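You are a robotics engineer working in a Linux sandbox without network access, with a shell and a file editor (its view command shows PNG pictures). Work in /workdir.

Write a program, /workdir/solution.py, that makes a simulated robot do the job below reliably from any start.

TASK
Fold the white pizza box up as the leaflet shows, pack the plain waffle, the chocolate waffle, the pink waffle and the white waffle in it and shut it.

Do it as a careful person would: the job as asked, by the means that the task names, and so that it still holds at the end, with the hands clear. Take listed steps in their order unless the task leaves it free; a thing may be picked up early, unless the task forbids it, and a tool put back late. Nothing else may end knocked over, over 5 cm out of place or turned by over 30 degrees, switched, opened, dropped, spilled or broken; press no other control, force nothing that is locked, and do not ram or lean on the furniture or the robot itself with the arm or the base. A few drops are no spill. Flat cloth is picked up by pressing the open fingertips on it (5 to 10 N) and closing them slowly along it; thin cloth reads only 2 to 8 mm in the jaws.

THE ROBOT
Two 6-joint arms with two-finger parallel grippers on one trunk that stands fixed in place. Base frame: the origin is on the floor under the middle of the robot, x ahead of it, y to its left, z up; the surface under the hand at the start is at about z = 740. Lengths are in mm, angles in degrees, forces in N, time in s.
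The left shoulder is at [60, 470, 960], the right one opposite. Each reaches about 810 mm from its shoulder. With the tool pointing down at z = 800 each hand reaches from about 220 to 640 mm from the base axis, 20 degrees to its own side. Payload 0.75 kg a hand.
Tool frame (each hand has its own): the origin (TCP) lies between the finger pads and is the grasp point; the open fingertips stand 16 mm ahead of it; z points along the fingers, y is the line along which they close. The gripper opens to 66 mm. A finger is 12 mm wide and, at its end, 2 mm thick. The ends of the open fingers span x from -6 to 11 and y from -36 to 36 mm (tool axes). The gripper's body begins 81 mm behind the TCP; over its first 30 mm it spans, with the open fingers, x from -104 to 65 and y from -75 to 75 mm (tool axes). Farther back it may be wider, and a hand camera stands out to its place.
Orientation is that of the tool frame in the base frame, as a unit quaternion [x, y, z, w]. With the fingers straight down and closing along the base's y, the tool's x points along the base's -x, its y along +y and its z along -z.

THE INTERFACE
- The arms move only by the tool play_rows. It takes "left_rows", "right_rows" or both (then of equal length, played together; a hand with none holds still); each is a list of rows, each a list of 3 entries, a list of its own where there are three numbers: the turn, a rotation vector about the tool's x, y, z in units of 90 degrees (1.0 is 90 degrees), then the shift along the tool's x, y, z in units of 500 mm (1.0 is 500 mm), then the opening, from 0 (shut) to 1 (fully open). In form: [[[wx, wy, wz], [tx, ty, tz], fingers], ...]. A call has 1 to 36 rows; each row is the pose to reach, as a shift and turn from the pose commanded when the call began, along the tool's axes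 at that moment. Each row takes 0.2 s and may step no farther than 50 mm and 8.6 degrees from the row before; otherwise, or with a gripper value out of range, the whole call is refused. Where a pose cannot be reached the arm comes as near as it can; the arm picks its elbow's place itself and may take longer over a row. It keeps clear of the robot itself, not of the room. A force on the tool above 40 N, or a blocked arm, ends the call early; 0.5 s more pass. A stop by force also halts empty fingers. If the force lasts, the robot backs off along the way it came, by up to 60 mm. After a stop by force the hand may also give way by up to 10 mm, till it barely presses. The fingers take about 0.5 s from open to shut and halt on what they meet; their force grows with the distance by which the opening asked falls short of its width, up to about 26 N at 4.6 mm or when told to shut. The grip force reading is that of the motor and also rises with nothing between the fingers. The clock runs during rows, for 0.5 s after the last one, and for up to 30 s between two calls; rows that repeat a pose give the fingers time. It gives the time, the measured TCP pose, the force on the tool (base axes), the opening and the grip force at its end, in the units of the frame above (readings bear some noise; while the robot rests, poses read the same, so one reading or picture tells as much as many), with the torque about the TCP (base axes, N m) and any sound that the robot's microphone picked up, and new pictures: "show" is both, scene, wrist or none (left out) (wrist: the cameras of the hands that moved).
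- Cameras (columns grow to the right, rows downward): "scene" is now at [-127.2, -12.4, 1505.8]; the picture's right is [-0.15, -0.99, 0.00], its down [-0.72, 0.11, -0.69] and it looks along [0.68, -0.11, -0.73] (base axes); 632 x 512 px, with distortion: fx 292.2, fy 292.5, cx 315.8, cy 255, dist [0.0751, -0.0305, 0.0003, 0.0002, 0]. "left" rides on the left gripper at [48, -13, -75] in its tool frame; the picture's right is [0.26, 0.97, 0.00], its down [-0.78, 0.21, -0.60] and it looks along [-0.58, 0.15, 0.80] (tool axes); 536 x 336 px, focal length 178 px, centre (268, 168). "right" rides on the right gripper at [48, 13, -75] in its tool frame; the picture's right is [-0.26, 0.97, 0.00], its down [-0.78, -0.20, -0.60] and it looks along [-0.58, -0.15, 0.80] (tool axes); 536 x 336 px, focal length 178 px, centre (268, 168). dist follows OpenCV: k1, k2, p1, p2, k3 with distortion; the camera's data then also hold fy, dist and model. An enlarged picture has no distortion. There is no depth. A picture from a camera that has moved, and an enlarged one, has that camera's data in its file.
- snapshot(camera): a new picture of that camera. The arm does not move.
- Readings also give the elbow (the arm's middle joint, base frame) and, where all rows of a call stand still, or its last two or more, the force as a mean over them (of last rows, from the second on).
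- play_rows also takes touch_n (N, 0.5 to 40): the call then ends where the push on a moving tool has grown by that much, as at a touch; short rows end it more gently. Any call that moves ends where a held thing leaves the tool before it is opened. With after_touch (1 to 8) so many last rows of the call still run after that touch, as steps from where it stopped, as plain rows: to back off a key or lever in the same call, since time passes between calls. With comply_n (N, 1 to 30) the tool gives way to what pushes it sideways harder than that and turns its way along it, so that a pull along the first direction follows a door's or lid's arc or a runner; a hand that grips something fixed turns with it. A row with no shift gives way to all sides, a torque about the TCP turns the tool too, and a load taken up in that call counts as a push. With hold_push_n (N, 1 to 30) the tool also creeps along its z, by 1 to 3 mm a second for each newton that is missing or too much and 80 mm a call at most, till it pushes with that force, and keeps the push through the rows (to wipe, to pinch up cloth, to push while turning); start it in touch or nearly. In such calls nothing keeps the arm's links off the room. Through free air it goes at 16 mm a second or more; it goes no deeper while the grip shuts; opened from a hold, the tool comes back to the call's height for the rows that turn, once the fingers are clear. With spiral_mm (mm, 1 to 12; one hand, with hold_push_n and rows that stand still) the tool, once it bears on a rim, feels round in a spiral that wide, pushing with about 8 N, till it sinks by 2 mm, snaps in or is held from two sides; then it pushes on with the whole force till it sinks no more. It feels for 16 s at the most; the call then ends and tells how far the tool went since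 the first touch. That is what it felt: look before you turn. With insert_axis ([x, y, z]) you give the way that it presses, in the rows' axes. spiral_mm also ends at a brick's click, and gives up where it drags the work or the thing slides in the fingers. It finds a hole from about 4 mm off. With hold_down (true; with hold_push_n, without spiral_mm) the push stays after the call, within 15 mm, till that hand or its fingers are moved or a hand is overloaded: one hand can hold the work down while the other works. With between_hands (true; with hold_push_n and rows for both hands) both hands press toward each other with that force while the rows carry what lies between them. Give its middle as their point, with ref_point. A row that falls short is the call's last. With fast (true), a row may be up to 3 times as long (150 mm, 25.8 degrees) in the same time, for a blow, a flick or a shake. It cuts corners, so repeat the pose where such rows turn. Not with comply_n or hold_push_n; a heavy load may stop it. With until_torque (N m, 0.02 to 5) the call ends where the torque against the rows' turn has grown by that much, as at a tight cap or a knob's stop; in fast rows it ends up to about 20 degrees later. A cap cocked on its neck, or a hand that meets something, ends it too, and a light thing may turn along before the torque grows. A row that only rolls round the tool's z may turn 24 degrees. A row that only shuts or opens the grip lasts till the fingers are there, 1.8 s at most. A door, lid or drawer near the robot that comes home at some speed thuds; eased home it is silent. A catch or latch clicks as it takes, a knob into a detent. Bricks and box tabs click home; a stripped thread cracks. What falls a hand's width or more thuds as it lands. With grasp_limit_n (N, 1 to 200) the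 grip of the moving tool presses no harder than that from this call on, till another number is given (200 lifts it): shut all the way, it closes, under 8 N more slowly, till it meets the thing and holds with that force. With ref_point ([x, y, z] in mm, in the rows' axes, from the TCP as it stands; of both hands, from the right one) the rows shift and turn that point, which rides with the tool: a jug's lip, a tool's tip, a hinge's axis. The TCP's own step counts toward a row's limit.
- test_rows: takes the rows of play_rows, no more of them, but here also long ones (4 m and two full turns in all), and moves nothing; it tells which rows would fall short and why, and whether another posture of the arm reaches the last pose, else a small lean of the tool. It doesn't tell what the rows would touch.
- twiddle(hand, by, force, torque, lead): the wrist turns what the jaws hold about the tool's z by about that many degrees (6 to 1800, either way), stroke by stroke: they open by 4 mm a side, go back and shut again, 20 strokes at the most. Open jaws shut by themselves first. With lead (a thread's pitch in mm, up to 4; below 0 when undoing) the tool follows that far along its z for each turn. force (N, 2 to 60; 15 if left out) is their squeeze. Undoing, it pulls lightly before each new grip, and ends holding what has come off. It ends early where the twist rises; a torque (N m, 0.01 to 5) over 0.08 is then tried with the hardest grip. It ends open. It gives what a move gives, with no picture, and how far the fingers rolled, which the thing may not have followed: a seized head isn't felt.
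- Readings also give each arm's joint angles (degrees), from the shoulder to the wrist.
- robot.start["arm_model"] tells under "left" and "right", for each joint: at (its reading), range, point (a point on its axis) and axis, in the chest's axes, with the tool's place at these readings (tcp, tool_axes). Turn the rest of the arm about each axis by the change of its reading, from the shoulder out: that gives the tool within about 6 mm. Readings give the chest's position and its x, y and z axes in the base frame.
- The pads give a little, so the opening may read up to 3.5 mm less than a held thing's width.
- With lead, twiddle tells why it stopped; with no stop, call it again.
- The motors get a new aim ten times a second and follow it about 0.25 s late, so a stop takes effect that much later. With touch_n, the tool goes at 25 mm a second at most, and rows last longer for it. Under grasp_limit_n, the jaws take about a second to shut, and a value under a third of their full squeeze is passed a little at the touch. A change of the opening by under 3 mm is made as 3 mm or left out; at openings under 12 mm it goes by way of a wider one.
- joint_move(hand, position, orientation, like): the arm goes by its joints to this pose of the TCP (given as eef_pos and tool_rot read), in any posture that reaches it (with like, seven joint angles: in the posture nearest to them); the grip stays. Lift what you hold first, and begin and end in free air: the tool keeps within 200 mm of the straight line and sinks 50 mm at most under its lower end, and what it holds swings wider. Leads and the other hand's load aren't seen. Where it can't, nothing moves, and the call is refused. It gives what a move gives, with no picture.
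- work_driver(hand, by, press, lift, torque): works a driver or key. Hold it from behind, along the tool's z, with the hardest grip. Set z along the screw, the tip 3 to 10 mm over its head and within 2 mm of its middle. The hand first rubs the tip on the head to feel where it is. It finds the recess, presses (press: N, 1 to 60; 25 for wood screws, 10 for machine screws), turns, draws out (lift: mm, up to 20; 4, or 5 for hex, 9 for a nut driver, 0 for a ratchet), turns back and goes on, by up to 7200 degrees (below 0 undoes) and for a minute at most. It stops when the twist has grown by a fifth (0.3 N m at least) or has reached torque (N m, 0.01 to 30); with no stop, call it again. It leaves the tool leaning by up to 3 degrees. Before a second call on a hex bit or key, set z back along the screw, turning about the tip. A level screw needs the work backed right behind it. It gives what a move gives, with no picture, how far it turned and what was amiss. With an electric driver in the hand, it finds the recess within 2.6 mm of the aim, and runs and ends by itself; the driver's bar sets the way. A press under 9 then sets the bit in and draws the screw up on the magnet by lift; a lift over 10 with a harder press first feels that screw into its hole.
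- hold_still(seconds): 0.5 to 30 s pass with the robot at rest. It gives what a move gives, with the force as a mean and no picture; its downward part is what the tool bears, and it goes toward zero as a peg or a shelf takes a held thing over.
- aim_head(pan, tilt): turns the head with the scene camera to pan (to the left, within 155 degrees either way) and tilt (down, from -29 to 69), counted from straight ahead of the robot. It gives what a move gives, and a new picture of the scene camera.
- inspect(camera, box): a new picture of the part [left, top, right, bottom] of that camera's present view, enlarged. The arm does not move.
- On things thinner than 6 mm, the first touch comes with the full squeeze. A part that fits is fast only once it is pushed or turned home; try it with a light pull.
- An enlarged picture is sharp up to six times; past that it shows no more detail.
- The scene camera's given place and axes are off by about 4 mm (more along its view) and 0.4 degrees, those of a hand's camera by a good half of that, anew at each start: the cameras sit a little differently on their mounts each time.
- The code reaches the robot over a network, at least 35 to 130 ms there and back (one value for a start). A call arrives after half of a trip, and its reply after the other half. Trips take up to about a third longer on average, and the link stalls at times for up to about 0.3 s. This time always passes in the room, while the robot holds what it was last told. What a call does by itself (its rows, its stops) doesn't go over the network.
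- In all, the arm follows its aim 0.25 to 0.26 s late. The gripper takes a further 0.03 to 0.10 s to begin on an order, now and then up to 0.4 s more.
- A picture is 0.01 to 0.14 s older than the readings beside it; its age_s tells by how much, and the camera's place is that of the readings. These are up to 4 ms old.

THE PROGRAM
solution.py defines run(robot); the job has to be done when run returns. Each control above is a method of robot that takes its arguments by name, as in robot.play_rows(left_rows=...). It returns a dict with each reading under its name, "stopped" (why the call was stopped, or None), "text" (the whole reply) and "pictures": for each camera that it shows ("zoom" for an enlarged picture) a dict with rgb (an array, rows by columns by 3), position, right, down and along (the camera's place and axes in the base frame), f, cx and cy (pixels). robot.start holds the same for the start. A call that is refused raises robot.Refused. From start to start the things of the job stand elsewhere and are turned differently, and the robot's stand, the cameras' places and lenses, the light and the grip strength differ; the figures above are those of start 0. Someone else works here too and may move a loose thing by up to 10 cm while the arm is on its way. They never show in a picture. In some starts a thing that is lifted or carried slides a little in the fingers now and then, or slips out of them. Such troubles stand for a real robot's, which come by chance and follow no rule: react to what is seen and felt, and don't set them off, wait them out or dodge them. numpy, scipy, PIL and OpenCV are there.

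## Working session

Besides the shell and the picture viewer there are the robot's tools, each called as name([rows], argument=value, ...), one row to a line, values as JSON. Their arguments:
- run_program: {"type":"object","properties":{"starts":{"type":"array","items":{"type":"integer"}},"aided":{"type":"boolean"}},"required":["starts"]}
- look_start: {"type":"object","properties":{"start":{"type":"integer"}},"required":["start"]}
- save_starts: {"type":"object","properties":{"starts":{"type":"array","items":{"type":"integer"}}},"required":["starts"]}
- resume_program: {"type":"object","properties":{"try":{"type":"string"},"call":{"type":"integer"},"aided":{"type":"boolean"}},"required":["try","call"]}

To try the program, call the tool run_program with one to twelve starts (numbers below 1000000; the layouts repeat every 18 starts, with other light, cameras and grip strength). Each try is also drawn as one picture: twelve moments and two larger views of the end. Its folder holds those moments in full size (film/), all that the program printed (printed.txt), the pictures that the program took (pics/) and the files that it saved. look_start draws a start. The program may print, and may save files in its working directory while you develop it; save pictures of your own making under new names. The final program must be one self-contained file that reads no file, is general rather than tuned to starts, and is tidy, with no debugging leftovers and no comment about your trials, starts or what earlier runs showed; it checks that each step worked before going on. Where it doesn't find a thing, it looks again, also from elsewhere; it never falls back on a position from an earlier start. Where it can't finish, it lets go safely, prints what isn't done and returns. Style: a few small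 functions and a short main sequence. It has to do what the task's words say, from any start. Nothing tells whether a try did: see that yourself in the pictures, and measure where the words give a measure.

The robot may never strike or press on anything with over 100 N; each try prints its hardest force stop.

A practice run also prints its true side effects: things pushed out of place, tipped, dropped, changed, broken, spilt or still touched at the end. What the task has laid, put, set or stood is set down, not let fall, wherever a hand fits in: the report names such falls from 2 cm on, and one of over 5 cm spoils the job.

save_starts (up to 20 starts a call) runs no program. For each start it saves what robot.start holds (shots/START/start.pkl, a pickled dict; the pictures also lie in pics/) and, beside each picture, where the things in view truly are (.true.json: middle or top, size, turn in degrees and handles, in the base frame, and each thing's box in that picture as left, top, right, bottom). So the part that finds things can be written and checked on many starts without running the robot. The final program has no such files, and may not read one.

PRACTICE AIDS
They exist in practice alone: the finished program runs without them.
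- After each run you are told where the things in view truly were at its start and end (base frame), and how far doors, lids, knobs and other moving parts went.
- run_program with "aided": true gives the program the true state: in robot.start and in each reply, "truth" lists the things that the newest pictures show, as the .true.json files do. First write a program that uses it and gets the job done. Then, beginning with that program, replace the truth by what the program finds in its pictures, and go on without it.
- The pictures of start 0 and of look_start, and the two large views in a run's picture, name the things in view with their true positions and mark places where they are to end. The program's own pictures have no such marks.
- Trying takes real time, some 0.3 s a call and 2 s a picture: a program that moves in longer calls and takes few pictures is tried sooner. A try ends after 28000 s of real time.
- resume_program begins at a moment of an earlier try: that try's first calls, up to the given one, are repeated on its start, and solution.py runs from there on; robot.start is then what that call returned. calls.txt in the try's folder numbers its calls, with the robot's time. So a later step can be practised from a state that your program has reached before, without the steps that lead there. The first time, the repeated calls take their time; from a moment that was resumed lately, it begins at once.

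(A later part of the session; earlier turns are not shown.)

```bash
cd /workdir && cat dev/geo.py dev/cam.py dev/arm.py
```

```text
"""Folds the pizza box as its leaflet shows, packs the four waffles and shuts the lid.

Lengths are in mm, angles in degrees. The box frame has its origin on the table under the middle of
the box's floor, x across the box and y from the front wall toward the lid.
"""
import copy
from itertools import product

import cv2
import numpy as np
from scipy.ndimage import gaussian_filter, map_coordinates
from scipy.optimize import least_squares
from scipy.spatial.transform import Rotation

TABLE = 740.0
CARD = 3.0
X, Y, UP = np.eye(3)


class Trouble(Exception):
    """A step that could not be finished."""


# ---------------------------------------------------------------- geometry

def vec(*values):
    return np.array(values, float)


def unit(v):
    return np.asarray(v, float) / np.linalg.norm(v, axis=-1, keepdims=True)


def capped(v, most):
    return v * min(1, most / (np.linalg.norm(v) + 1e-9))


def spin(degrees):
    return Rotation.from_rotvec(degrees, degrees=True).as_matrix()


def spin_of(R):
    return Rotation.from_matrix(R).as_rotvec(degrees=True)


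def turn(axis, degrees):
    (x, y, z), c, s = axis, np.cos(np.radians(degrees)), np.sin(np.radians(degrees))
    return c * np.eye(3) + s * np.array([[0, -z, y], [z, 0, -x], [-y, x, 0]]) + (1 - c) * np.outer(axis, axis)


def wrap(degrees):
    return (degrees + 180) % 360 - 180


def polar(degrees):
    return np.cos(np.radians(degrees)), np.sin(np.radians(degrees))


def bearing(v):
    return np.degrees(np.arctan2(v[1], v[0]))


def attitude(along, closing):
    """The tool orientation whose fingers point `along` and close as nearly as may be along `closing`."""
    z = unit(along)
    y = unit(closing - np.dot(closing, z) * z)
    return np.column_stack([np.cross(y, z), y, z])


def leaning(toward, lean, roll=0):
    """Fingers leaning from straight down toward a bearing, closing across it but for the roll."""
    return turn(UP, toward) @ turn(Y, 180 - lean) @ turn(UP, roll)


# ---------------------------------------------------------------- cameras

class View:
    """A picture with its camera."""

    def __init__(self, picture):
        self.rgb = picture["rgb"]
        self.place = vec(*picture["position"])
        self.axes = np.column_stack([picture[k] for k in ("right", "down", "along")])
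        self.focal = vec(picture["f"], picture.get("fy", picture["f"]))
        self.centre = vec(picture["cx"], picture["cy"])
        self.bend = (0, 0) if picture.get("dist") is None else picture["dist"][:2]
        self.size = vec(*self.rgb.shape[1::-1])
        self.light = gaussian_filter(np.log(self.rgb[..., 2] + 15.0), 0.7)
        self.paleness = self.light - 0.6 * gaussian_filter(np.log(self.rgb[..., 0] + 15.0), 0.7)

    def seen_from(self, place, axes):
        other = copy.copy(self)
        other.place, other.axes = place, axes
        return other

    def nudged(self, by):
        return self.seen_from(self.place + by[:3], spin(by[3:]) @ self.axes)

    def pixel(self, points):
        d = (points - self.place) @ self.axes
        xy = d[..., :2] / np.maximum(d[..., 2:], 1)
        r2 = (xy ** 2).sum(-1, keepdims=True)
        return xy * (1 + self.bend[0] * r2 + self.bend[1] * r2 ** 2) * self.focal + self.centre

    def shows(self, pixels, margin=3):
        return ((pixels > margin) & (pixels < self.size - 1 - margin)).all(-1)

    def from_above(self, xs, ys, z):
        """The picture laid out on the level plane at height z, rows along xs and columns along ys."""
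        grid = np.stack(np.broadcast_arrays(xs[:, None], ys[None], z), -1)
        return cv2.remap(self.rgb, self.pixel(grid).astype(np.float32), None, cv2.INTER_LINEAR)

    def normals(self, points, along, outward):
        """Where points of edges lie in the picture, and the way across each edge there."""
        at = self.pixel(points)
        tangent = unit(self.pixel(points + 0.5 * along) - at + 1e-9)
        across = tangent[:, ::-1] * [1, -1]
        side = np.sign(((self.pixel(points + 0.5 * outward) - at) * across).sum(1, keepdims=True))
        return at, across * side

    def edges(self, at, across, reach, image=None):
        """The nearby places where the picture falls from light to dark, and which of them were found."""
        steps = np.linspace(-reach, reach, 33)
        line = at[:, None] + across[:, None] * steps[:, None]
        image = self.light if image is None else image
        drop = sample(image, line - 0.8 * across[:, None]) - sample(image, line + 0.8 * across[:, None])
        lit = np.exp(sample(self.light, line - 2 * across[:, None]))
        best = (drop * lit ** 1.5).argmax(1)
        each = np.arange(len(at))
        return line[each, best], (drop[each, best] > 0.04) & (best > 0) & (best < 32) & self.shows(at)


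def sample(image, pixels):
    return map_coordinates(image, [pixels[..., 1], pixels[..., 0]], order=1, mode="nearest")


def misses(view, points, found, across):
    return ((view.pixel(points) - found) * across).sum(1)




# ---------------------------------------------------------------- the arms

FLANGE = np.array([[0, 0, 1.0], [0, 1, 0], [-1, 0, 0]])
STIFFNESS = vec(2.0, 5.5, 4.0, 0.7, 2.7, 0.5) * 1000 * np.radians(1)    # of the joints, N mm per square degree
OPEN = 66.0
FREE = np.zeros(3)


def fingertip(finger=0, width=0.0):
    """The middle of a finger's end in the tool frame; finger is -1 or 1, or 0 for both when shut."""
    return vec(2.5, finger * width / 2, 14.8)


def droop(R):
    """How far the lowest corner of a finger's end lies under that end's middle."""
    return 5 * abs(R[2, 0]) + 1.2 * abs(R[2, 1])


class Arm:
    """One arm. Its motors' joint angles give the true pose once `error` is known."""

    def __init__(self, name, start):
        self.name = name
        self.side = 1 if name == "right" else -1
        self.shoulder = vec(60, -470 * self.side, 960)
        self.error = np.zeros(18)    # joint offsets; shift and tilt of the shoulder; shift and turn of the camera
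        self.read(start)
        self.told = self.motor_pose(self.q)
        self.aim = (*self.pose(), self.width, FREE)
        camera, (p, R) = View(start["pictures"][name]), self.told
        self.mount = R.T @ (camera.place - p), R.T @ camera.axes

    def read(self, reply):
        get = lambda key: reply[f"{self.name}_{key}"]
        angles = np.delete(get("joint angles"), 2)
        q = self.motor_joints(vec(*get("eef_pos")), Rotation.from_quat(get("tool_rot")).as_matrix(), angles)
        self.q = angles if q is None else q
        self.force, self.width = vec(*get("ft_force")), get("gripper_width")

    def motor_pose(self, q):
        upper = turn(UP, self.side * q[0]) @ turn(Y, q[1])
        fore = upper @ turn(Y, q[2] - 90)
        R = fore @ turn(X, self.side * q[3]) @ turn(Y, q[4]) @ turn(X, self.side * q[5]) @ FLANGE
        return self.shoulder + upper @ vec(60, 0, 300) + 300 * fore[:, 0] + 200 * R[:, 2], R

    def motor_joints(self, p, R, like):
        wrist = p - 200 * R[:, 2] - self.shoulder
        span, upper, fore = np.linalg.norm(wrist), np.hypot(60, 300), 300
        if span > upper + fore - 1:
            return None
        rise = bearing((np.hypot(*wrist[:2]), wrist[2]))
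        corner = lambda a, b: np.degrees(np.arccos((a * a + span * span - b * b) / (2 * a * span)))
        lift, pitch = bearing((60, 300)) - rise - corner(upper, fore), corner(fore, upper) - rise
        M = (turn(UP, bearing(wrist)) @ turn(Y, pitch)).T @ R @ FLANGE.T
        bend = np.degrees(np.arccos(np.clip(M[0, 0], -1, 1)))
        twist, roll = self.side * bearing((-M[2, 0], M[1, 0])), self.side * bearing((M[0, 2], M[0, 1]))
        arm = self.side * bearing(wrist), lift, pitch + 90 - lift
        both = vec(*arm, twist, bend, roll), vec(*arm, wrap(twist + 180), -bend, wrap(roll + 180))
        return min(both, key=lambda q: np.abs(q - like)[3:5].sum())

    def pose(self, q=None, error=None):
        """The true pose of the tool at these motor angles."""
        e = self.error if error is None else error
        p, R = self.motor_pose((self.q if q is None else q) + e[:6])
        tilt = spin(e[9:12])
        return self.shoulder + e[6:9] + tilt @ (p - self.shoulder), tilt @ R

    def joints(self, p, R, like=vec(0, 0, 90, 0, 60, 0)):
        """The motor angles for a true pose, or None where the arm cannot take it."""
        back = spin(self.error[9:12]).T
        q = self.motor_joints(self.shoulder + back @ (p - self.shoulder - self.error[6:9]), back @ R, like)
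        if q is None or q[1] > 68 or q[2] < 20 or q[4] > 122 or np.abs(q[[3, 5]]).max() > 168:
            return None
        return q - self.error[:6]

    def camera(self, view, q=None, error=None):
        """A picture of the hand's camera, seen from where that camera truly is."""
        e = self.error if error is None else error
        p, R = self.pose(q, e)
        return view.seen_from(p + R @ (self.mount[0] + e[12:15]), R @ self.mount[1] @ spin(e[15:]))

    def yielding(self, q):
        """How far each joint sags under the arm's weight, and the play that its friction leaves."""
        fore = turn(Y, q[1] + q[2] - 90)
        hand = 1.025 * (fore @ turn(X, q[3]) @ turn(Y, q[4]))[0, 0]
        elbow = 4.25 * fore[0, 0] + hand
        shoulder = elbow + 7.0 * np.sin(np.radians(q[1] + 11.3))
        return (vec(0, 0.125 * shoulder + 0.042, 0.251 * elbow - 0.572, 0, 0.11 * hand, 0),
                vec(0.122, 0.261 + 0.066 * shoulder, 0.729 - 0.082 * elbow, 0.17, 0.19, 0.156))

    def levers(self, q):
        """How far the fingertips go for a degree of each joint."""
        tips = np.array([p + R @ fingertip() for p, R in map(self.motor_pose, q + np.eye(7, 6) * 0.1)])
        return (tips[:6] - tips[6]) / 0.1

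    def bracing(self, q, push):
        """How far beyond these angles the joints have to be asked for the fingertips to give this push."""
        return self.levers(q) @ push / STIFFNESS if push.any() else 0

    def tip(self):
        p, R = self.pose()
        return p + R @ fingertip()

    def lag(self):
        return self.aim[0] + self.aim[1] @ fingertip() - self.tip()

    def lacking(self):
        """The further push that would make up for the fingertips' lag."""
        levers = self.levers(self.q)
        return np.linalg.solve(levers.T @ (levers / STIFFNESS[:, None]), self.lag())

    def rows(self, steps):
        """Rows that lead the tool through true poses, each asked beyond the joints' sag and play."""
        (p0, R0), q = self.told, self.q
        sag, play = self.yielding(q)
        asked = self.motor_joints(p0, R0, q)
        lead = np.clip((asked + sag - q) / play, -1, 1) if asked is not None else 0
        rows = []
        for p, R, width, push in steps:
            before, q = q, self.joints(p, R, q)
            if q is None:
                raise Trouble(f"the {self.name} arm cannot reach {p.round()}")
            sag, play = self.yielding(q)
            q = q + self.bracing(q, push)
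            lead = np.clip(lead + (q - before) / 0.12, -1, 1)
            p1, R1 = self.motor_pose(q - sag + lead * play)
            rows.append([(spin_of(R0.T @ R1) / 90).tolist(), (R0.T @ (p1 - p0) / 500).tolist(), width / OPEN])
        return rows, (p1, R1)

    def steps(self, *waypoints, pace=25):
        """Waypoints (place, orientation, opening, push; None keeps it) cut into steps of `pace` mm at the most."""
        steps, last = [], self.aim
        for waypoint in waypoints:
            goal = [old if new is None else new for old, new in zip(last, (*waypoint, None, None, None, None))]
            swing = spin_of(last[1].T @ goal[1])
            count = int(max(np.linalg.norm(goal[0] - last[0]) / pace, np.linalg.norm(swing) / min(5, pace),
                            np.linalg.norm(goal[3] - last[3]) / 8) + 0.999)
            for t in np.arange(1, max(count, 1) + 1) / max(count, 1):
                steps.append((last[0] + t * (goal[0] - last[0]), last[1] @ spin(t * swing),
                              float(last[2] + t * (goal[2] - last[2])), last[3] + t * (goal[3] - last[3])))
            last = goal
        return steps


class Rig:
    """The robot with its two arms and its head."""

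    def __init__(self, robot):
        self.robot = robot
        self.arms = self.left, self.right = Arm("left", robot.start), Arm("right", robot.start)
        self.scene = View(robot.start["pictures"]["scene"])
        self.head_error = np.zeros(6)
        self.reply = robot.start

    def other(self, arm):
        return self.left if arm is self.right else self.right

    def call(self, control, **arguments):
        self.reply = getattr(self.robot, control)(**arguments)
        for arm in self.arms if "left_eef_pos" in self.reply else ():
            arm.read(self.reply)
        return self.reply

    def jump(self, arm, p, R):
        """Goes through free air by the joints."""
        q = arm.joints(p, R)
        if q is None:
            raise Trouble(f"the {arm.name} arm cannot reach {p.round()}")
        told = arm.motor_pose(q - arm.yielding(q)[0])
        self.call("joint_move", hand=arm.name, position=told[0].tolist(),
                  orientation=Rotation.from_matrix(told[1]).as_quat().tolist(), like=np.insert(q, 2, 0).tolist())
        arm.told, arm.aim = told, (p, R, arm.aim[2], FREE)

    def play(self, paths, **options):
        """Plays steps of one arm or both; gives why they were stopped, or None."""
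        length = max(map(len, paths.values()))
        for first in range(0, length, 36):
            parts = {arm: (path + path[-1:] * length)[first:min(first + 36, length)] for arm, path in paths.items()}
            plans = {arm: arm.rows(part) for arm, part in parts.items()}
            stopped = self.call("play_rows", **{arm.name + "_rows": plan[0] for arm, plan in plans.items()},
                                **options)["stopped"]
            for arm, part in parts.items():
                arm.told = arm.motor_pose(arm.q) if stopped else plans[arm][1]
                arm.aim = (*arm.pose(), part[-1][2], FREE) if stopped else part[-1]
            if stopped:
                return stopped

    def move(self, arm, *waypoints, pace=25, **options):
        return self.play({arm: arm.steps(*waypoints, pace=pace)}, **options)

    def glance(self, arm):
        return arm.camera(View(self.call("snapshot", camera=arm.name)["pictures"][arm.name]))

    def zoom(self, points, margin=8):
        """An enlarged scene picture that holds these points."""
        pixels = self.scene.pixel(np.asarray(points))
        box = np.r_[np.maximum(pixels.min(0) - margin, 0), np.minimum(pixels.max(0) + margin, self.scene.size)]
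        view = View(self.call("inspect", camera="scene", box=[int(v) for v in box])["pictures"]["zoom"])
        return view.nudged(self.head_error)
```

```bash
cd /workdir && cat dev/box.py dev/plan.py
```

```text
# ---------------------------------------------------------------- the box as hinged panels

def mirrored(half):
    return half + [(-x, y) for x, y in half[::-1]]


# name: the panel it hangs on, a point of the crease, the way out from the crease, and the corners on the flat blank
PANELS = {
    "floor": (None, None, None, mirrored([(106.5, -79), (106.5, 79)])),
    "front": ("floor", (0, -79), (0, -1), mirrored([(108, -129), (108, -79)])),
    "ledge": ("front", (0, -129), (0, -1), mirrored([(104, -135.5), (104, -129)])),
    "liner": ("ledge", (0, -135.5), (0, -1), mirrored([(101.5, -183.5), (104, -135.5)])),
    "back": ("floor", (0, 79), (0, 1), mirrored([(107, 79), (107, 129.3)])),
    "lid": ("back", (0, 129.3), (0, 1), mirrored([(102.4, 129.3), (102.4, 277.2)])),
    "flap": ("lid", (0, 277.2), (0, 1), mirrored([(97.5, 277.2), (86, 317.8)])),
}
for hand, s in (("right ", 1), ("left ", -1)):
    for name, parent, crease, outward, corners in (
            ("side", "floor", (106.5, 0), (1, 0), [(106.5, -75.7), (157, -75.7), (157, 75.7), (106.5, 75.7)]),
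            ("front ear", hand + "side", (125, -75.7), (0, -1),
             [(110, -75.7), (110, -135.4), (145, -135.4), (155, -115.4), (155, -75.7)]),
            ("back ear", hand + "side", (125, 75.7), (0, 1), [(110, 75.7), (155, 75.7), (155, 113), (145, 133), (110, 133)]),
            ("wing", "lid", (102.4, 218), (1, 0),
             [(102.4, 136), (110, 137), (120, 143), (132, 158), (144.5, 182), (144.5, 254), (102.4, 270)])):
        PANELS[hand + name] = (parent, (s * crease[0], crease[1]), (s * outward[0], outward[1]),
                               [(s * x, y) for x, y in corners[::s]])


class Box:
    """Where the box stands (x, y, yaw) and how far each panel is folded."""

    def __init__(self, pose, **folds):
        self.pose = vec(*pose)
        self.folds = dict.fromkeys(PANELS, 0.0) | folds

    def frame(self, name="floor"):
        """The turn and shift that take a panel from the flat blank to where it is."""
        parent, crease, outward, _ = PANELS[name]
        if parent is None:
            return turn(UP, self.pose[2]), vec(*self.pose[:2], TABLE)
        (R, t), pivot = self.frame(parent), vec(*crease, CARD / 2)
        fold = turn((outward[1], -outward[0], 0), self.folds[name])
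        return R @ fold, t + R @ (pivot - fold @ pivot)

    def point(self, points, name="floor"):
        R, t = self.frame(name)
        return np.asarray(points, float) @ R.T + t

    def way(self, direction, name="floor"):
        return self.frame(name)[0] @ direction

    def crease(self, name, along=0):
        """A point of a panel's crease, the way out along the unfolded panel, and the way that it folds."""
        parent, at, outward, _ = PANELS[name]
        out, up = self.way(vec(*outward, 0), parent), self.way(UP, parent)
        return self.point((*at, CARD / 2), parent) + along * np.cross(out, up), out, up

    def rims(self):
        return np.concatenate([self.point(RIMS[name][0][::3], name) for name in PANELS])

    def changed(self, names, by):
        """The box shifted and turned by the first three numbers, the named panels folded on by the others."""
        return Box(self.pose + by[:3], **self.folds | {name: self.folds[name] + d for name, d in zip(names, by[3:])})

    def pale(self, eye, rays):
        """Which rays from the eye end on a face of the card, not on a cut edge, in a slot or beside the box."""
        nearest, pale = np.full(len(rays), np.inf), np.zeros(len(rays), bool)
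        for name, (normals, bounds, covered) in SOLIDS.items():
            R, t = self.frame(name)
            start, ways = R.T @ (eye - t), rays @ R
            rate = ways @ normals.T + 1e-12
            meet = (bounds - normals @ start) / rate
            entry = np.where(rate < 0, meet, -np.inf)
            depth = entry.max(1)
            hit = (depth < np.where(rate > 0, meet, np.inf).min(1)) & (depth < nearest) & (depth > 0)
            x, y, _ = (start + depth[:, None] * ways).T
            slot = (name == "floor") & (np.abs(np.abs(x) - 59) < 18) & (np.abs(y + 72.35) < 2.35)
            nearest[hit], pale[hit] = depth[hit], (covered[entry.argmax(1)] & ~slot)[hit]
        return pale


def solid(name):
    """The planes that bound a panel, and which of them are covered with paper."""
    corners = np.array(PANELS[name][3], float)
    sides = np.roll(corners, -1, 0) - corners
    outward = unit(sides[:, ::-1] * (1, -1))
    joined = [any(cv2.pointPolygonTest(np.float32(other[3]), tuple(point), False) > 0 for other in PANELS.values())
              for point in corners + sides / 2 + outward]
    return (np.vstack([np.column_stack([outward, np.zeros(len(corners))]), UP, -UP]),
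            np.r_[(outward * corners).sum(1), CARD, 0], np.array(joined + [True, True]))


def both_rims(name):
    """Points on the rims of both faces of a panel, and the directions along the rims."""
    parts = [rim(np.array(PANELS[name][3], float))] + [rim(slot, 3) for slot in SLOTS if name == "floor"]
    points, along, _ = map(np.concatenate, zip(*parts))
    return np.vstack([points, points - CARD * UP]), np.vstack([along, along])


SOLIDS = {name: solid(name) for name in PANELS}
RIMS = {name: both_rims(name) for name in PANELS}


def outline(view, box, names=PANELS):
    """The rim points where pale card should end in the picture: panel by panel, and their pixels and ways out."""
    owner = np.concatenate([[name] * len(RIMS[name][0]) for name in names])
    flat = np.concatenate([RIMS[name][0] for name in names])
    points = np.concatenate([box.point(RIMS[name][0], name) for name in names])
    along = np.concatenate([RIMS[name][1] @ box.frame(name)[0].T for name in names])
    aside = np.cross(along, unit(points - view.place))
    before, beyond = (box.pale(view.place, points + step * unit(aside) - view.place) for step in (-0.4, 0.4))
    at, across = view.normals(points, along, np.where(before[:, None], aside, -aside))
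    keep = (before != beyond) & view.shows(at) & (np.linalg.norm(aside, axis=1) > 0.3)
    return owner[keep], flat[keep], at[keep], across[keep]


def contrast(view, at, across, span=1.5):
    fall = sample(view.paleness, at - span * across) - sample(view.paleness, at + span * across)
    return np.clip(fall / 0.2, 0, 1)


def placed_on(box, owner, flat):
    points = np.empty_like(flat)
    for name in set(owner):
        points[owner == name] = box.point(flat[owner == name], name)
    return points


def riders(name):
    """A panel and all that hang on it."""
    return [name] + [far for near, panel in PANELS.items() if panel[0] == name for far in riders(near)]


def scan_fold(view, box, name, angles):
    """The angle among these at which the panel's edges are best seen."""
    def support(angle):
        _, _, at, across = outline(view, Box(box.pose, **box.folds | {name: angle}), riders(name))
        return (contrast(view, at, across, 2) - 0.3).sum()
    return max(angles, key=support)


def scan_pose(view, box, shift, yaw):
    """The pose within these bounds at which the box's edges are best seen."""
    owner, flat, at, across = outline(view, box)
    points = (placed_on(box, owner, flat) - (*box.pose[:2], 0))[::3]
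    shifts = np.array([(x, y, 0) for x, y in product(np.arange(-shift, shift + 1, 4.0), repeat=2)])

    def support(by):
        moved = points @ turn(UP, by).T + (*box.pose[:2], 0) + shifts[:, None]
        scores = contrast(view, view.pixel(moved), across[::3] @ turn(UP, by)[:2, :2], 3.5).sum(1)
        return scores.max(), (*shifts[scores.argmax(), :2], by)
    return box.pose + max(map(support, np.arange(-yaw, yaw + 0.1, 1.5)))[1]


def fit_box(view, box):
    """The box that best lies on the picture's edges, and the share of its edges that are seen there."""
    names = [name for name in PANELS if abs(box.folds[name]) > 3]
    guess = box
    for reach in (6, 3, 2):
        owner, flat, at, across = outline(view, box)
        found, ok = view.edges(at, across, reach, view.paleness)
        so_far = np.array([box.folds[name] - guess.folds[name] for name in names])

        def residuals(by):
            points = placed_on(box.changed(names, by), owner[ok], flat[ok])
            return np.r_[misses(view, points, found[ok], across[ok]), (by[3:] + so_far) / 12]
        fit = least_squares(residuals, np.zeros(3 + len(names)), loss="soft_l1" if reach > 3 else "cauchy", f_scale=0.6,
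                            max_nfev=8)
        box = box.changed(names, fit.x)
    return box, (np.abs(fit.fun[:ok.sum()]) < 1.2).sum() / max(len(at), 1)


# ---------------------------------------------------------------- choosing how a hand comes at its work

HAND = np.array([(0, 0, -55, 28), (0, 52, -97, 24), (0, -52, -97, 24), (0, 0, -105, 38), (-72, 0, -100, 34),
                 (46, 0, -92, 22), (-30, 0, -140, 40), (0, 0, -150, 40), (0, 0, -200, 42)], float)
PLATFORM = vec(180, 833)    # the front and the top of the robot's own body


def bulk(arm, p, R, q):
    """The hand and the forearm as balls (x, y, z, radius)."""
    upper = turn(UP, arm.side * q[0]) @ turn(Y, q[1])
    elbow, wrist = arm.shoulder + upper @ vec(60, 0, 300), p - 200 * R[:, 2]
    forearm = [(*(wrist + t * (elbow - wrist)), 40) for t in (0.2, 0.4, 0.6)]
    return np.vstack([np.column_stack([p + HAND[:, :3] @ R.T, HAND[:, 3]]), forearm])


def bulk_along(arm, poses):
    return np.vstack([bulk(arm, p, R, arm.joints(p, R)) for p, R, *_ in poses])


def gap(balls, others):
    return (np.linalg.norm(balls[:, None, :3] - others[:, :3], axis=2) - balls[:, 3:] - others[:, 3]).min()


def awkwardness(arm, poses, card=None, other=None):
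    """How hard the poses are on the arm, and how near they bring it to the robot, the card and the other arm."""
    joints = [arm.joints(p, R) for p, R, *_ in poses]
    if any(q is None for q in joints):
        return np.inf
    low, high = np.min(joints, 0), np.abs(joints).max(0)
    balls = np.vstack([bulk(arm, p, R, q) for (p, R, *_), q in zip(poses, joints)])
    beyond = np.maximum(balls[:, [0, 2]] - PLATFORM, 0)
    wanting = [3 * (22 - low[4]), 62 - low[2], high[5] - 130, high[3] - 90, high[4] - 105,
               6 * (18 - (np.linalg.norm(beyond, axis=1) - balls[:, 3]).min()),
               4 * (TABLE + 15 - (balls[:, 2] - balls[:, 3]).min())]
    if card is not None:
        wanting.append(3 * (8 - gap(balls, np.column_stack([card, np.zeros(len(card))]))))
    if other is not None:
        wanting.append(2 * (35 - gap(balls, other)))
    return np.maximum(wanting, 0).sum()


def easiest(choices, cost):
    """The choice that costs least."""
    price, choice = min(((cost(*choice), choice) for choice in choices), key=lambda pair: pair[0])
    print('   easiest', round(price), [c if np.isscalar(c) else '.' for c in choice])
    if price > 200:
        raise Trouble("no way for the hand to get there")
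    return choice


def tip_at(point, R):
    """The pose with the shut fingertips at a point, or as low as they come over the card there."""
    return vec(*point[:2], max(point[2], TABLE + CARD + droop(R))) - R @ fingertip(), R


SLANTS = [vec(x, y, 1) for x, y in product(np.tan(np.radians(np.arange(-44, 45, 11))), repeat=2) if np.hypot(x, y) < 1.1]


def approach(arm, box, points, behind=None, other=None):
    """Poses of the shut hand along points, leaning by the vectors `behind` (degrees) if it can, and their cost."""
    card, each = box.rims(), np.arange(len(points))
    keys = np.unique(np.linspace(0, each[-1], 2 if behind is None else 4).round().astype(int))

    def cost(k, slant, closing):
        upright = 0.25 * np.degrees(np.arccos(unit(slant)[2]))
        back = 0 if behind is None else sum(max(0, np.linalg.norm(b) - np.degrees(np.arctan(slant @ unit(b))))
                                           for b in behind[k] if b.any())
        return upright + back + awkwardness(arm, [tip_at(points[k], attitude(-slant, closing))], card, other)

    def course(closing):
        chosen = np.array([min(SLANTS, key=lambda slant: cost(k, slant, closing)) for k in keys])
        slants = np.column_stack([np.interp(each, keys, part) for part in chosen.T])
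        return (max(cost(k, slants[k], closing) for k in each),
                [tip_at(point, attitude(-slant, closing)) for point, slant in zip(points, slants)])
    return min((course(box.way(d)) for d in (X, -X, Y, -Y)), key=lambda option: option[0])


def cheapest(options):
    """Of options (cost, ...), the rest of the one that costs least."""
    options = list(options)
    cost, *best = min(options, key=lambda option: option[0])
    print('   costs', [round(min(o[0], 999)) for o in options][:12])
    if cost > 200:
        raise Trouble("no way for the hand to get there")
    return best
```

```bash
cd /workdir && cat dev/moves.py dev/dbg.py dev/e14.py dev/calib.py
```

```text
# ---------------------------------------------------------------- holding, lifting and sweeping card

def press(rig, arm, force):
    """Pushes down with about this force."""
    rig.move(arm, (None, None, None, -0.4 * force * UP), pace=2)
    missing = force + 4 - arm.force[2]
    rig.move(arm, (None, None, None, -np.clip(0.4 * force + 0.8 * missing, 0.3 * force, 1.3 * force) * UP), pace=2)


def come_down(rig, arm, p, R, width, height=80):
    """Brings the hand over a pose and lowers it there, the last millimetres slowly."""
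    rig.jump(arm, p + height * UP, R)
    rig.play({arm: arm.steps((p + (height - 5) * UP, R, width), (), (p + 8 * UP,), pace=14)})
    rig.move(arm, (p + UP,), (p,), pace=3)


def rise(rig, arm, height=80):
    rig.move(arm, (None, None, None, FREE), (arm.aim[0] + 5 * UP,), (arm.aim[0] + height * UP,))


def pin(arm, box, name, spots, other):
    """The cost and the pose of pinning a panel to the table with shut fingertips, out of the other arm's way."""
    options = [approach(arm, box, [box.point((*spot, 0), name)], other=other) for spot in spots]
    return min(((cost + 4 * k, poses[0]) for k, (cost, poses) in enumerate(options)), key=lambda option: option[0])


def hold(rig, arm, pose, force=20):
    come_down(rig, arm, *pose, 0)
    press(rig, arm, force)


def tow(rig, box, name, goal):
    """Takes a standing wall between the fingers and draws the box over the table by it."""
    change = vec(*(goal - box.pose)[:2], wrap(goal[2] - box.pose[2]))
    count = int(max(np.abs(change * (1, 1, 3)).max() / 10, 1)) + 1
    stages = [Box(box.pose + change * t, **box.folds) for t in np.linspace(0, 1, count)]

    def poses(along, aside, finger, stages):
        for stage in stages:
            crease, out, up = stage.crease(name, along)
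            yield crease + 36 * up + 3 * out, turn(out, aside) @ attitude(-up, finger * out)
    card, some = box.rims(), stages[::4] + stages[-1:]
    arm, *stance = easiest(product(rig.arms, (0, 30, -30), range(-40, 41, 10), (-1, 1)),
                           lambda arm, *c: awkwardness(arm, list(poses(*c, some))) + 0.3 * abs(c[1]) + 0.2 * abs(c[0]))
    path = list(poses(*stance, stages))
    come_down(rig, arm, *path[0], 40)
    rig.move(arm, (None, None, 0), (), (), grasp_limit_n=20)
    print('   grip', arm.width)
    if arm.width > 0.5 or True:
        rig.move(arm, *path, (), pace=10)
        box.pose = stages[-1].pose
    rig.move(arm, (None, None, 40), ())
    rise(rig, arm)


def lift(rig, box, name, places, length):
    """Breaks a flat panel's crease: one fingertip pins the crease, the other takes the edge up."""
    def hand(along, lean, finger, tilt, inset, width, clear=0):
        crease, out, _ = box.crease(name, along)
        R = turn(np.cross(out, UP), tilt) @ turn(out, lean) @ attitude(-UP, finger * out)
        return crease - inset * out + (CARD / 2 + clear + droop(R)) * UP - R @ fingertip(-finger, width), R
    card, wide, flat = box.rims(), min(length + 12, OPEN), -2.8
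    arm, *stance = easiest(product(rig.arms, places, range(-30, 31, 5), (-1, 1)),
                           lambda arm, *c: abs(c[1]) + 3 * places.index(c[0])
                           + awkwardness(arm, [hand(*c, t, 5, wide) for t in (flat, 15, 30, 38, 46)], card))
    come_down(rig, arm, *hand(*stance, flat, 5, wide), wide)
    for attempt in range(4):
        press(rig, arm, 20)
        rig.move(arm, (None, None, length - 8), *[()] * 4, grasp_limit_n=200)
        width = arm.width
        inset = 5 + (width - wide) / 2
        rig.move(arm, *[(*hand(*stance, t, inset, width), length - 8) for t in np.arange(flat + 4.9, 47, 4.9)], pace=45)
        held, width = arm.width > length - 6.5, arm.width
        print('   lift', name, 'w', width, held); rig.glance(arm); truth(rig)
        rig.move(arm, (*hand(*stance, 46, inset, width, 1), None, FREE), hand(*stance, 46, inset, width, 4), (),
                 (*hand(*stance, 46, inset + 3, wide, 8), wide), hand(*stance, 0, 5, wide, 12), pace=12)
        if held:
            rise(rig, arm)
            box.folds[name] = 20
            return
        rig.move(arm, hand(*stance, flat, 5, wide, 1), hand(*stance, flat, 5, wide), pace=3)
    raise Trouble(f"the {name} does not come off the table")


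def sweep(rig, box, name, places, angles, radii, spots, strength=1.0):
    """One hand pins the panel's neighbour, the other comes from behind the panel and carries it round its crease."""
    course = np.linspace(angles[0], angles[-1], int((angles[-1] - angles[0]) / 8) + 2)
    reach = np.interp(course, angles, radii)

    def option(arm, along):
        crease, out, up = box.crease(name, along)
        spokes = [c * out + s * up for c, s in zip(*polar(course))]
        fronts = [c * up - s * out for c, s in zip(*polar(course))]
        points = [crease + r * spoke - 3.5 * front for r, spoke, front in zip(reach, spokes, fronts)]
        level = lambda v: unit(v * (1, 1, 0) + 1e-3 * out)
        behind = [[10 * level(-front), level(spoke) * np.interp(angle, (30, 90), (25, 0)) * ("ear" in name)]
                  for angle, spoke, front in zip(course, spokes, fronts)]
        cost, poses = approach(arm, box, points, behind)
        if cost == np.inf:
            return (cost,)
        more, pinning = pin(rig.other(arm), box, "lid" if PANELS[name][0] == "lid" else "floor", spots, bulk_along(arm, poses))
        return cost + more + 3 * places.index(along), arm, poses, fronts, pinning
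    arm, poses, fronts, pinning = cheapest(option(*choice) for choice in product(rig.arms, places))
    other = rig.other(arm)
    print('   leans', [(np.degrees(np.arctan2(-R[:2, 2], -R[2, 2]))).round() for p, R in poses[::6]], poses[0][1][:, 0])
    hold(rig, other, pinning)
    come_down(rig, arm, *poses[0], 0)
    pushes = [front * strength * (1.3 * max(angle, 0) + 29) / r for front, angle, r in zip(fronts, course, reach)]
    extra = FREE
    for first in range(1, len(poses) + 3, 3):
        part = [min(k, len(poses) - 1) for k in range(first, first + 3)]
        rig.move(arm, *[(*poses[k], 0, pushes[k] + extra) for k in part], pace=8)
        extra = capped(extra + 0.6 * arm.lacking(), 6)
        if first % 6 == 4: rig.glance(arm); truth(rig, f'{course[part[-1]]:.0f} lag {arm.lag().round()}')
    rig.move(arm, *[(*pose, 0, FREE) for pose in poses[-2:len(poses) // 3:-2]], pace=12)
    rise(rig, arm)
    rise(rig, other)
    box.folds[name] = 0.6 * angles[-1] - 9


import pickle
np.set_printoptions(precision=1, suppress=True, linewidth=200)
LOG = []; KNOWN = {}
_call = Rig.call
def _logged(self, control, **a):
    r = _call(self, control, **a)
    LOG.append((control, {m.name: (m.q, m.error.copy(), m.aim, m.told) for m in self.arms}, r))
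    if r.get('stopped'): print('   STOP', len(LOG), r['stopped'])
    for line in r.get('text','').split('\n'):
        if any(w in line for w in ('sound', 'click', 'thud', 'reach', 'heard', 'microphone')): print('   TEXT', len(LOG), line[:200])
    return r
Rig.call = _logged
SHORT = {'right side': 'Rs', 'left side': 'Ls', 'right front ear': 'RFe', 'left front ear': 'LFe', 'right back ear': 'RBe', 'left back ear': 'LBe', 'front wall': 'fw', 'wall top': 'top', 'inner wall': 'iw', 'back wall': 'bw', 'lid': 'lid', 'right lid wing': 'Rw', 'left lid wing': 'Lw', 'lid flap': 'flap'}
def truth(rig, tag=''):
    T = {t['name'].replace('white pizza box', '').strip(): t for t in rig.reply.get('truth', []) if 'pizza' in t['name']}
    now = {SHORT.get(k, k): round(t['now']) for k, t in T.items() if 'now' in t}
    changed = ' '.join(f'{k}={v}' for k, v in now.items() if KNOWN.get(k, 0) != v); KNOWN.update(now)
    b = T.get(''); where = b and (*[round(c) for c in b['centre']], round(b['yaw']), round(b['tilt']))
    print('   T', len(LOG), tag, changed, where if where != KNOWN.get('box') else ''); KNOWN['box'] = where or KNOWN.get('box')
    return T
def show(arm, tag='', pose=None):
    p, R = arm.pose()
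    B = np.eye(3) if pose is None else turn(UP, pose[2])
    print(f"   {tag} #{len(LOG)} {arm.name} err", B.T @ (p - arm.aim[0]), 'rot', B.T @ spin_of(R @ arm.aim[1].T), 'F', B.T @ arm.force, 'w', arm.width, 'q', arm.q.round())
def dump(rig, **extra):
    pickle.dump(LOG, open('log.pkl', 'wb'))
def save_state(rig, pose, name='state.pkl', **extra):
    print('STATE', name, 'at call', len(LOG) + getattr(rig, 'calls_before', 0))
    pickle.dump(dict(pose=pose, head=rig.head_error, scene=rig.scene.__dict__, arms=[(a.error, a.told, a.aim, a.mount) for a in rig.arms], calls=len(LOG) + getattr(rig, 'calls_before', 0), extra=extra), open(name, 'wb'))
def resume(robot, path):
    S = pickle.load(open('/workdir/runs/' + path, 'rb'))
    start = robot.start
    fake = pickle.load(open('/workdir/shots/16/start.pkl', 'rb'))
    class Fake: pass
    f = Fake(); f.start = fake
    rig = Rig(f); rig.robot = robot; rig.head_error = S['head']; rig.calls_before = S.get('calls', 42)
    if 'scene' in S: rig.scene.__dict__.update(S['scene'])
    else: rig.scene = View(pickle.load(open('/workdir/runs/' + path.replace('state', 'log'), 'rb'))[2][2]['pictures']['scene'])
    for a, s in zip(rig.arms, S['arms']):
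        a.error, a.told, a.aim, a.mount = s; a.aim = (*a.aim, FREE)[:4]
        if 'left_eef_pos' in start: a.read(start)
    if 'left_eef_pos' not in start: rig.call('hold_still', seconds=0.5)
    rig.extra = S.get('extra')
    return rig, S['pose']
def peek(rig, pose, tag='', at=(0, 0, 20), half=170):
    rig.zoom([placed(pose, np.add(at, (x, y, z))) for x in (-half, half) for y in (-half, half) for z in (0,)], 0)
    return truth(rig, tag)

def relook(rig, arm, pose):
    view = rig.glance(arm); hidden = fingers_in(view)
    for reach in (14, 7, 3):
        at, across = view.normals(*rim_at(pose)); found, ok = view.edges(at, across, reach)
        ok &= (sample(hidden, at) == 0) & (sample(hidden, found) == 0)
        fit = least_squares(lambda p: misses(view, placed(p, BLANK_RIM[0][ok]), found[ok], across[ok]), pose, loss="cauchy", f_scale=max(.5, reach / 5)); pose = fit.x
    print('   relook', pose, ok.sum(), np.median(np.abs(fit.fun)))
    return pose
def closeup(rig, arm, point, half=22):
    v = arm.camera(View(pickle.load(open('/workdir/shots/16/start.pkl', 'rb'))['pictures'][arm.name]))
    u, w = v.pixel(point); u = np.clip(u, half * 1.6, 535 - half * 1.6); w = np.clip(w, half, 335 - half)
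    rig.call('inspect', camera=arm.name, box=[int(u - half * 1.6), int(w - half), int(u + half * 1.6), int(w + half)])

LID_RIM = [part[(BLANK_RIM[0][:, 1] > 137) | (BLANK_RIM[0][:, 1] < -136) | ((np.abs(BLANK_RIM[0][:, 0]) < 90) & (np.abs(BLANK_RIM[0][:, 1]) < 80))] for part in BLANK_RIM]
NAMES = {'right side': 'right side', 'left side': 'left side', 'right front ear': 'right front ear', 'left front ear': 'left front ear', 'right back ear': 'right back ear', 'left back ear': 'left back ear', 'front wall': 'front', 'wall top': 'ledge', 'inner wall': 'liner', 'back wall': 'back', 'lid': 'lid', 'right lid wing': 'right wing', 'left lid wing': 'left wing', 'lid flap': 'flap'}
def sync(rig, box, tag=''):
    """box angles from the truth; pose from the truth plus the bias of the calibration"""
    for at, half in (((0, 0, 20), 140), ((0, 200, 20), 110)):
        T = peek(rig, box.pose, tag, at, half)
        for k, t in T.items():
            if k in NAMES: box.folds[NAMES[k]] = t['now']
        if '' in T: box.pose = vec(*T['']['centre'][:2], T['']['yaw']) + BIAS
        if box.folds['back'] + box.folds['flap'] + box.folds['left wing'] + box.folds['right wing'] < 3: break
BIAS = vec(5.9, 0.8, -0.3)
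def begin(robot, path, name='state.pkl'):
    rig, pose = resume(robot, path + '/' + name)
    return rig, Box(pose, **((rig.extra or {}).get('folds') or {}))
def end(rig, box, name='state.pkl'):
    dump(rig); save_state(rig, box.pose, name, folds=box.folds)
def follow(rig, arm, poses, every=0, **k):
    for i in range(0, len(poses), every or len(poses)):
        s = rig.move(arm, *poses[i:i + (every or len(poses))], **k)
        rig.glance(arm); truth(rig, f'F {arm.force} e {arm.pose()[0] - arm.aim[0]}')
        if s: return s


def whole(rig, box):
    park(rig, rig.left); park(rig, rig.right); sync(rig, box); rig.zoom(box.rims(), 12)


def run(robot):
    rig, box = begin(robot, '027_start16', 's0.pkl')
    box.folds.update({'left side': 76, 'right side': 73})
    try:
        whole(rig, box)
        for side, s in (('left ', -1), ('right ', 1)):
            if s > 0: tow(rig, box, 'right side', vec(430, 120, 180) + BIAS); whole(rig, box)
            for ear, e in (('front ear', -1), ('back ear', 1)):
                sweep(rig, box, side + ear, [0], (-34, 90, 160), (49, 45, 44), [(0, -30 * e), (-s * 40, -30 * e), (0, -60 * e), (-s * 40, -60 * e)], 0.4)
                whole(rig, box)
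        end(rig, box, 's0.pkl')
        lift(rig, box, 'liner', [0], 48); whole(rig, box)
    finally:
        end(rig, box)


# ---------------------------------------------------------------- measuring the robot against the blank

SIGHTS = [(-110, 120, 10, 0, 0), (110, 110, 25, 20, 45), (0, 150, 15, -30, -50),
          (-60, 100, 30, 35, -80), (70, 100, 25, -35, 80), (20, 130, 5, 0, 20)]
LIKELY_ERROR = np.r_[[3.0] * 6, [8.0] * 3, [0.4] * 3, [2.5] * 3, [0.3] * 3]


def park(rig, arm):
    rig.jump(arm, vec(290, -400 * arm.side, 1010), leaning(15 * arm.side, 10))


def fingers_in(view):
    """Where the dark fingers hide the picture of a hand's camera."""
    dark = (cv2.GaussianBlur(view.rgb, (0, 0), 1).max(2) < 0.42 * np.percentile(view.rgb, 90)).astype(np.uint8)
    dark[:100] = 0
    return cv2.dilate(cv2.morphologyEx(dark, cv2.MORPH_OPEN, np.ones((7, 7))), np.ones((13, 13)))


def sighted_rim(view, pose, span):
    """The blank's edges as found by a camera that may be turned by `span` from its given axes."""
    edge, hidden = rim_at(pose), fingers_in(view)
    at, across = view.normals(*edge)
    near = view.shows(at, -20)
    rays = (edge[0][near] - view.place) @ view.axes
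    grid = np.stack(np.meshgrid(*[np.arange(-span, span + 0.1)] * 3), -1).reshape(-1, 3)
    turned = rays @ spin(grid)
    at = turned[..., :2] / np.maximum(turned[..., 2:], 1) * view.focal + view.centre
    light = gaussian_filter(view.light, 1.3)
    drop = np.clip(sample(light, at - 2.5 * across[near]) - sample(light, at + 2.5 * across[near]), -0.3, 0.3)
    nudge = np.r_[0, 0, 0, view.axes @ grid[(drop * view.shows(at) * (sample(hidden, at) == 0)).sum(1).argmax()]]
    for reach in (7, 4, 2.5, 2):
        at, across = view.nudged(nudge).normals(*edge)
        found, ok = view.edges(at, across, reach)
        ok &= sample(hidden, at) == 0
        seen = edge[0][ok], found[ok], across[ok]
        fit = least_squares(lambda n: np.r_[misses(view.nudged(n), *seen), n * ([0.03] * 3 + [0.1] * 3)], nudge,
                            loss="cauchy", f_scale=max(0.4, reach / 5))
        nudge = fit.x
    return seen, (np.abs(fit.fun) < 0.8).sum()


def fit_arm(arm, sights):
    """Sets the arm's error to what best explains its pictures; gives the share of edge points that agree."""
    def residuals(error):
        return np.concatenate([misses(arm.camera(view, q, error), *seen) for view, q, seen in sights]
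                              + [0.5 * error / LIKELY_ERROR])
    for scale in (3, 0.5):
        fit = least_squares(residuals, arm.error, loss="cauchy", f_scale=scale, x_scale=LIKELY_ERROR)
        arm.error = fit.x
    return np.mean(np.abs(fit.fun) < 0.8)


def calibrate(rig, arm, pose):
    middle, sights = placed(pose, (0, 66, 0)), []
    for aside, height, lean, swing, roll in SIGHTS:
        p = vec(middle[0] - 70, middle[1] + aside - 40 * arm.side, TABLE + height)
        R = leaning(bearing(p - arm.shoulder) + swing, lean, roll)
        while arm.joints(p, R) is None or arm.joints(p, R)[2] < 50:
            p[:2] += 20 * unit(arm.shoulder - p)[:2]
        rig.jump(arm, p, R)
        rig.call("hold_still", seconds=0.5)
        view = rig.glance(arm)
        seen, count = sighted_rim(view, pose, 7 if len(sights) < 2 else 3)
        if count > 60:
            sights.append((view, arm.q, seen))
            agreement = fit_arm(arm, sights)
            print('   sight', count, len(seen[0]), round(agreement, 2))
    park(rig, arm)
    return len(sights) >= 4 and agreement > 0.7


def survey(rig):
    """Finds the blank in the scene camera and corrects that camera by the blank's known size."""
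    rig.scene = View(rig.call("aim_head", pan=0.0, tilt=55.0)["pictures"]["scene"])
    score, pose = rough_blank(rig.scene)
    pose, _ = fit_rim(rig.scene, pose, reaches=(3, 2))
    view = rig.zoom(rim_at(pose)[0])
    pose, share = fit_rim(view, pose)
    at, across = view.normals(*rim_at(pose))
    found, ok = view.edges(at, across, 3)
    fit = least_squares(lambda v: np.r_[misses(view.nudged(v[3:]), placed(v[:3], BLANK_RIM[0][ok]), found[ok], across[ok]),
                                        v[3:] * ([0.25] * 3 + [3] * 3)], np.r_[pose, np.zeros(6)], loss="cauchy", f_scale=0.5)
    rig.head_error = fit.x[3:]
    print('survey', score, share, pose, fit.x, np.median(np.abs(fit.fun)))
    return fit.x[:3]
```

```bash
cd /workdir && cat dev/blank.py lib.py dry.py; ls runs | tail -12; ls *.png | head -50; ls start0/pics
```

```text
# ---------------------------------------------------------------- the flat blank

HALF_OUTLINE = [(42, -183.5), (44, -186.7), (74, -186.7), (76, -183.5), (101.5, -183.5), (104, -135.5), (104, -129),
                (108, -129), (110, -135.4), (145, -135.4), (155, -115.4), (155, -75.7), (157, -75.7), (157, 75.7),
                (155, 75.7), (155, 113), (145, 133), (110, 133), (102.4, 136), (110, 137), (120, 143), (132, 158),
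                (144.5, 182), (144.5, 254), (102.4, 270), (102.4, 277.2), (97.5, 277.2), (86, 317.8)]
OUTLINE = np.array(HALF_OUTLINE + [(-x, y) for x, y in HALF_OUTLINE[::-1]])
SLOTS = [np.array([(a, -74.7), (a, -70), (b, -70), (b, -74.7)]) for a, b in ((41, 77), (-77, -41))]


def rim(polygon, step=5.0):
    """Points along a polygon's longer edges, with the directions along the edge and out of the polygon."""
    points, along = [], []
    for a, b in zip(polygon, np.roll(polygon, -1, 0)):
        length = np.linalg.norm(b - a)
        for t in np.arange(2.5, length - 2.4, step) if length > 4.5 else ():
            points.append((*(a + (b - a) * t / length), CARD))
            along.append((*(b - a) / length, 0))
    return np.array(points), np.array(along), np.cross(along, UP)


BLANK_RIM = [np.concatenate(part) for part in zip(rim(OUTLINE), *(rim(slot, 3) for slot in SLOTS))]


def placed(pose, points):
    """Box-frame points in the base frame, for a pose (x, y, yaw) of the box."""
    return np.asarray(points, float) @ turn(UP, pose[2]).T + vec(pose[0], pose[1], TABLE)


def rim_at(pose, edge=BLANK_RIM):
    R = turn(UP, pose[2]).T
    return placed(pose, edge[0]), edge[1] @ R, edge[2] @ R


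def rough_blank(view):
    """The best match of the blank's outline on the table, and how good it is."""
    cell = 3.0
    xs, ys = np.arange(-130, 1000, cell), np.arange(-560, 720, cell)
    blue = view.from_above(xs, ys, TABLE + CARD)[..., 2].astype(np.float32)
    middle = blue[(xs > 260) & (xs < 580)][:, (ys > -200) & (ys < 380)]
    card = np.percentile(middle, 85)
    paleness = np.clip((blue / card - 0.72) / 0.2, 0, 1).astype(np.float32)
    best = (-1, None)
    for yaw in range(0, 360, 3):
        shape = np.zeros((240, 240), np.uint8)
        corners = OUTLINE @ turn(UP, yaw)[:2, :2].T / cell + 120
        cv2.fillPoly(shape, [np.round(corners[:, ::-1] * 16).astype(np.int32)], 1, shift=4)
        inside = (shape - cv2.erode(shape, np.ones((9, 9)))).astype(np.float32)
        outside = (cv2.dilate(shape, np.ones((9, 9))) - shape).astype(np.float32)
        score = cv2.matchTemplate(paleness, inside / inside.sum() - outside / outside.sum(), cv2.TM_CCORR)
        row, column = np.unravel_index(score.argmax(), score.shape)
        if score.max() > best[0]:
            best = (score.max(), vec(xs[row + 120], ys[column + 120], yaw))
    return best


def fit_rim(view, pose, edge=BLANK_RIM, reaches=(8, 4, 2, 2)):
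    """The pose that lays an outline on the picture's edges, and the share of the outline that was met."""
    for reach in reaches:
        at, across = view.normals(*rim_at(pose, edge))
        found, ok = view.edges(at, across, reach)
        fit = least_squares(lambda p: misses(view, placed(p, edge[0][ok]), found[ok], across[ok]), pose,
                            loss="cauchy", f_scale=max(0.5, reach / 5))
        pose = fit.x
    return pose, (np.abs(fit.fun) < 1.2).sum() / len(at)


import pickle,json,sys,time,glob,os
from PIL import Image
for f in os.environ.get('MODS','geo cam blank arm calib box plan moves').split(): exec(open(f'/workdir/dev/{f}.py').read())
np.set_printoptions(precision=2,suppress=True,linewidth=200)
def sheet(ims,cols,out='/tmp/a.png'):
    h=max(i.shape[0] for i in ims); w=max(i.shape[1] for i in ims); W=np.zeros((h*-(-len(ims)//cols),w*cols,3),np.uint8)
    for j,i in enumerate(ims): W[j//cols*h:j//cols*h+i.shape[0],j%cols*w:j%cols*w+i.shape[1]]=i
    Image.fromarray(W).save(out)
def pic(p):
    c=json.load(open(p+'.json')); c['rgb']=np.array(Image.open(p+'.png').convert('RGB')); return c
def truths(i):
    T={}
    for c in ['scene','left','right']:
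        for t in json.load(open(f'/workdir/shots/{i}/pics/000_{c}.true.json'))['things']: T[t['name']]=t
    return T
def log(run): return pickle.load(open(glob.glob(f'/workdir/runs/{run}*/log.pkl')[0],'rb'))
def arms(i=16):
    s=pickle.load(open(f'/workdir/shots/{i}/start.pkl','rb')); return {h:Arm(h,s) for h in ('left','right')}
def trace(run, calls, hands=('left','right')):
    L=log(run); A=arms()
    for i in calls:
        c,S,r=L[i-1]
        if 'left_eef_pos' not in r: continue
        nxt=L[min(i,len(L)-1)][1]
        for h in hands:
            a=A[h]; a.error=S[h][1]; a.read(r); p,R=a.pose()
            print(i,c[:5],h,'tip',(p+R@fingertip()).round(1),'err',(p-nxt[h][2][0]).round(1),'F',a.force,'w',a.width,'q',a.q.round())
def overlay(view, box):
    im=view.rgb.copy()
    for p in outline(view,box)[2]: cv2.circle(im,tuple(np.round(p*8).astype(int)),6,(255,0,0),-1,cv2.LINE_AA,3)
    return im
def folded(box): return ' '.join(f"{''.join(w[0] for w in k.split()) if ' ' in k else k}={v:.0f}" for k,v in box.folds.items() if abs(v)>.5)
# dry run of solution.py: planning only, the arms follow their aims perfectly
import pickle,sys,os,time
os.chdir('/tmp'); G={'__name__':'x'}; exec(open('/workdir/solution.py').read(),G); Rig=G['Rig']; np=G['np']
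def land(arm,step):
    q=arm.joints(*step[:2],arm.q)
    if q is None: raise G['Trouble'](f'dry: {arm.name} cannot reach {step[0].round()}')
    arm.q,arm.aim,arm.width,arm.force=q,step,step[2]+3,-np.array(step[3])+[0,0,4]
def jump(self,arm,p,R): arm.q=arm.joints(p,R) if arm.joints(p,R) is not None else arm.q; land(arm,(p,R,arm.aim[2],G['FREE']))
def play(self,paths,**k):
    for arm,path in paths.items():
        for s in path:
            q=arm.q; land(arm,s)
            if abs(arm.q-q).max()>30 or arm.q[4]<8: print('   !! wrist',arm.name,s[0].round(),q.round(),arm.q.round())
Rig.jump,Rig.play=jump,play
Rig.glance=lambda *a:None; Rig.zoom=lambda *a:None; Rig.call=lambda s,*a,**k:{}
G['truth']=lambda *a:{}; G['dump']=G['save_state']=lambda *a,**k:None
class R: start=pickle.load(open('/workdir/shots/16/start.pkl','rb'))
t=time.time(); G['run'](R()); print('dry ok',round(time.time()-t),'s')
019_start16
020_start16
021_start16
022_start16
023_start16
024_start16
025_start16
026_start16
027_start16
028_start16
029_start16
030_start16
000_left.json
000_left.png
000_right.json
000_right.png
000_scene.json
000_scene.pngls: cannot access '*.png': No such file or directory
```

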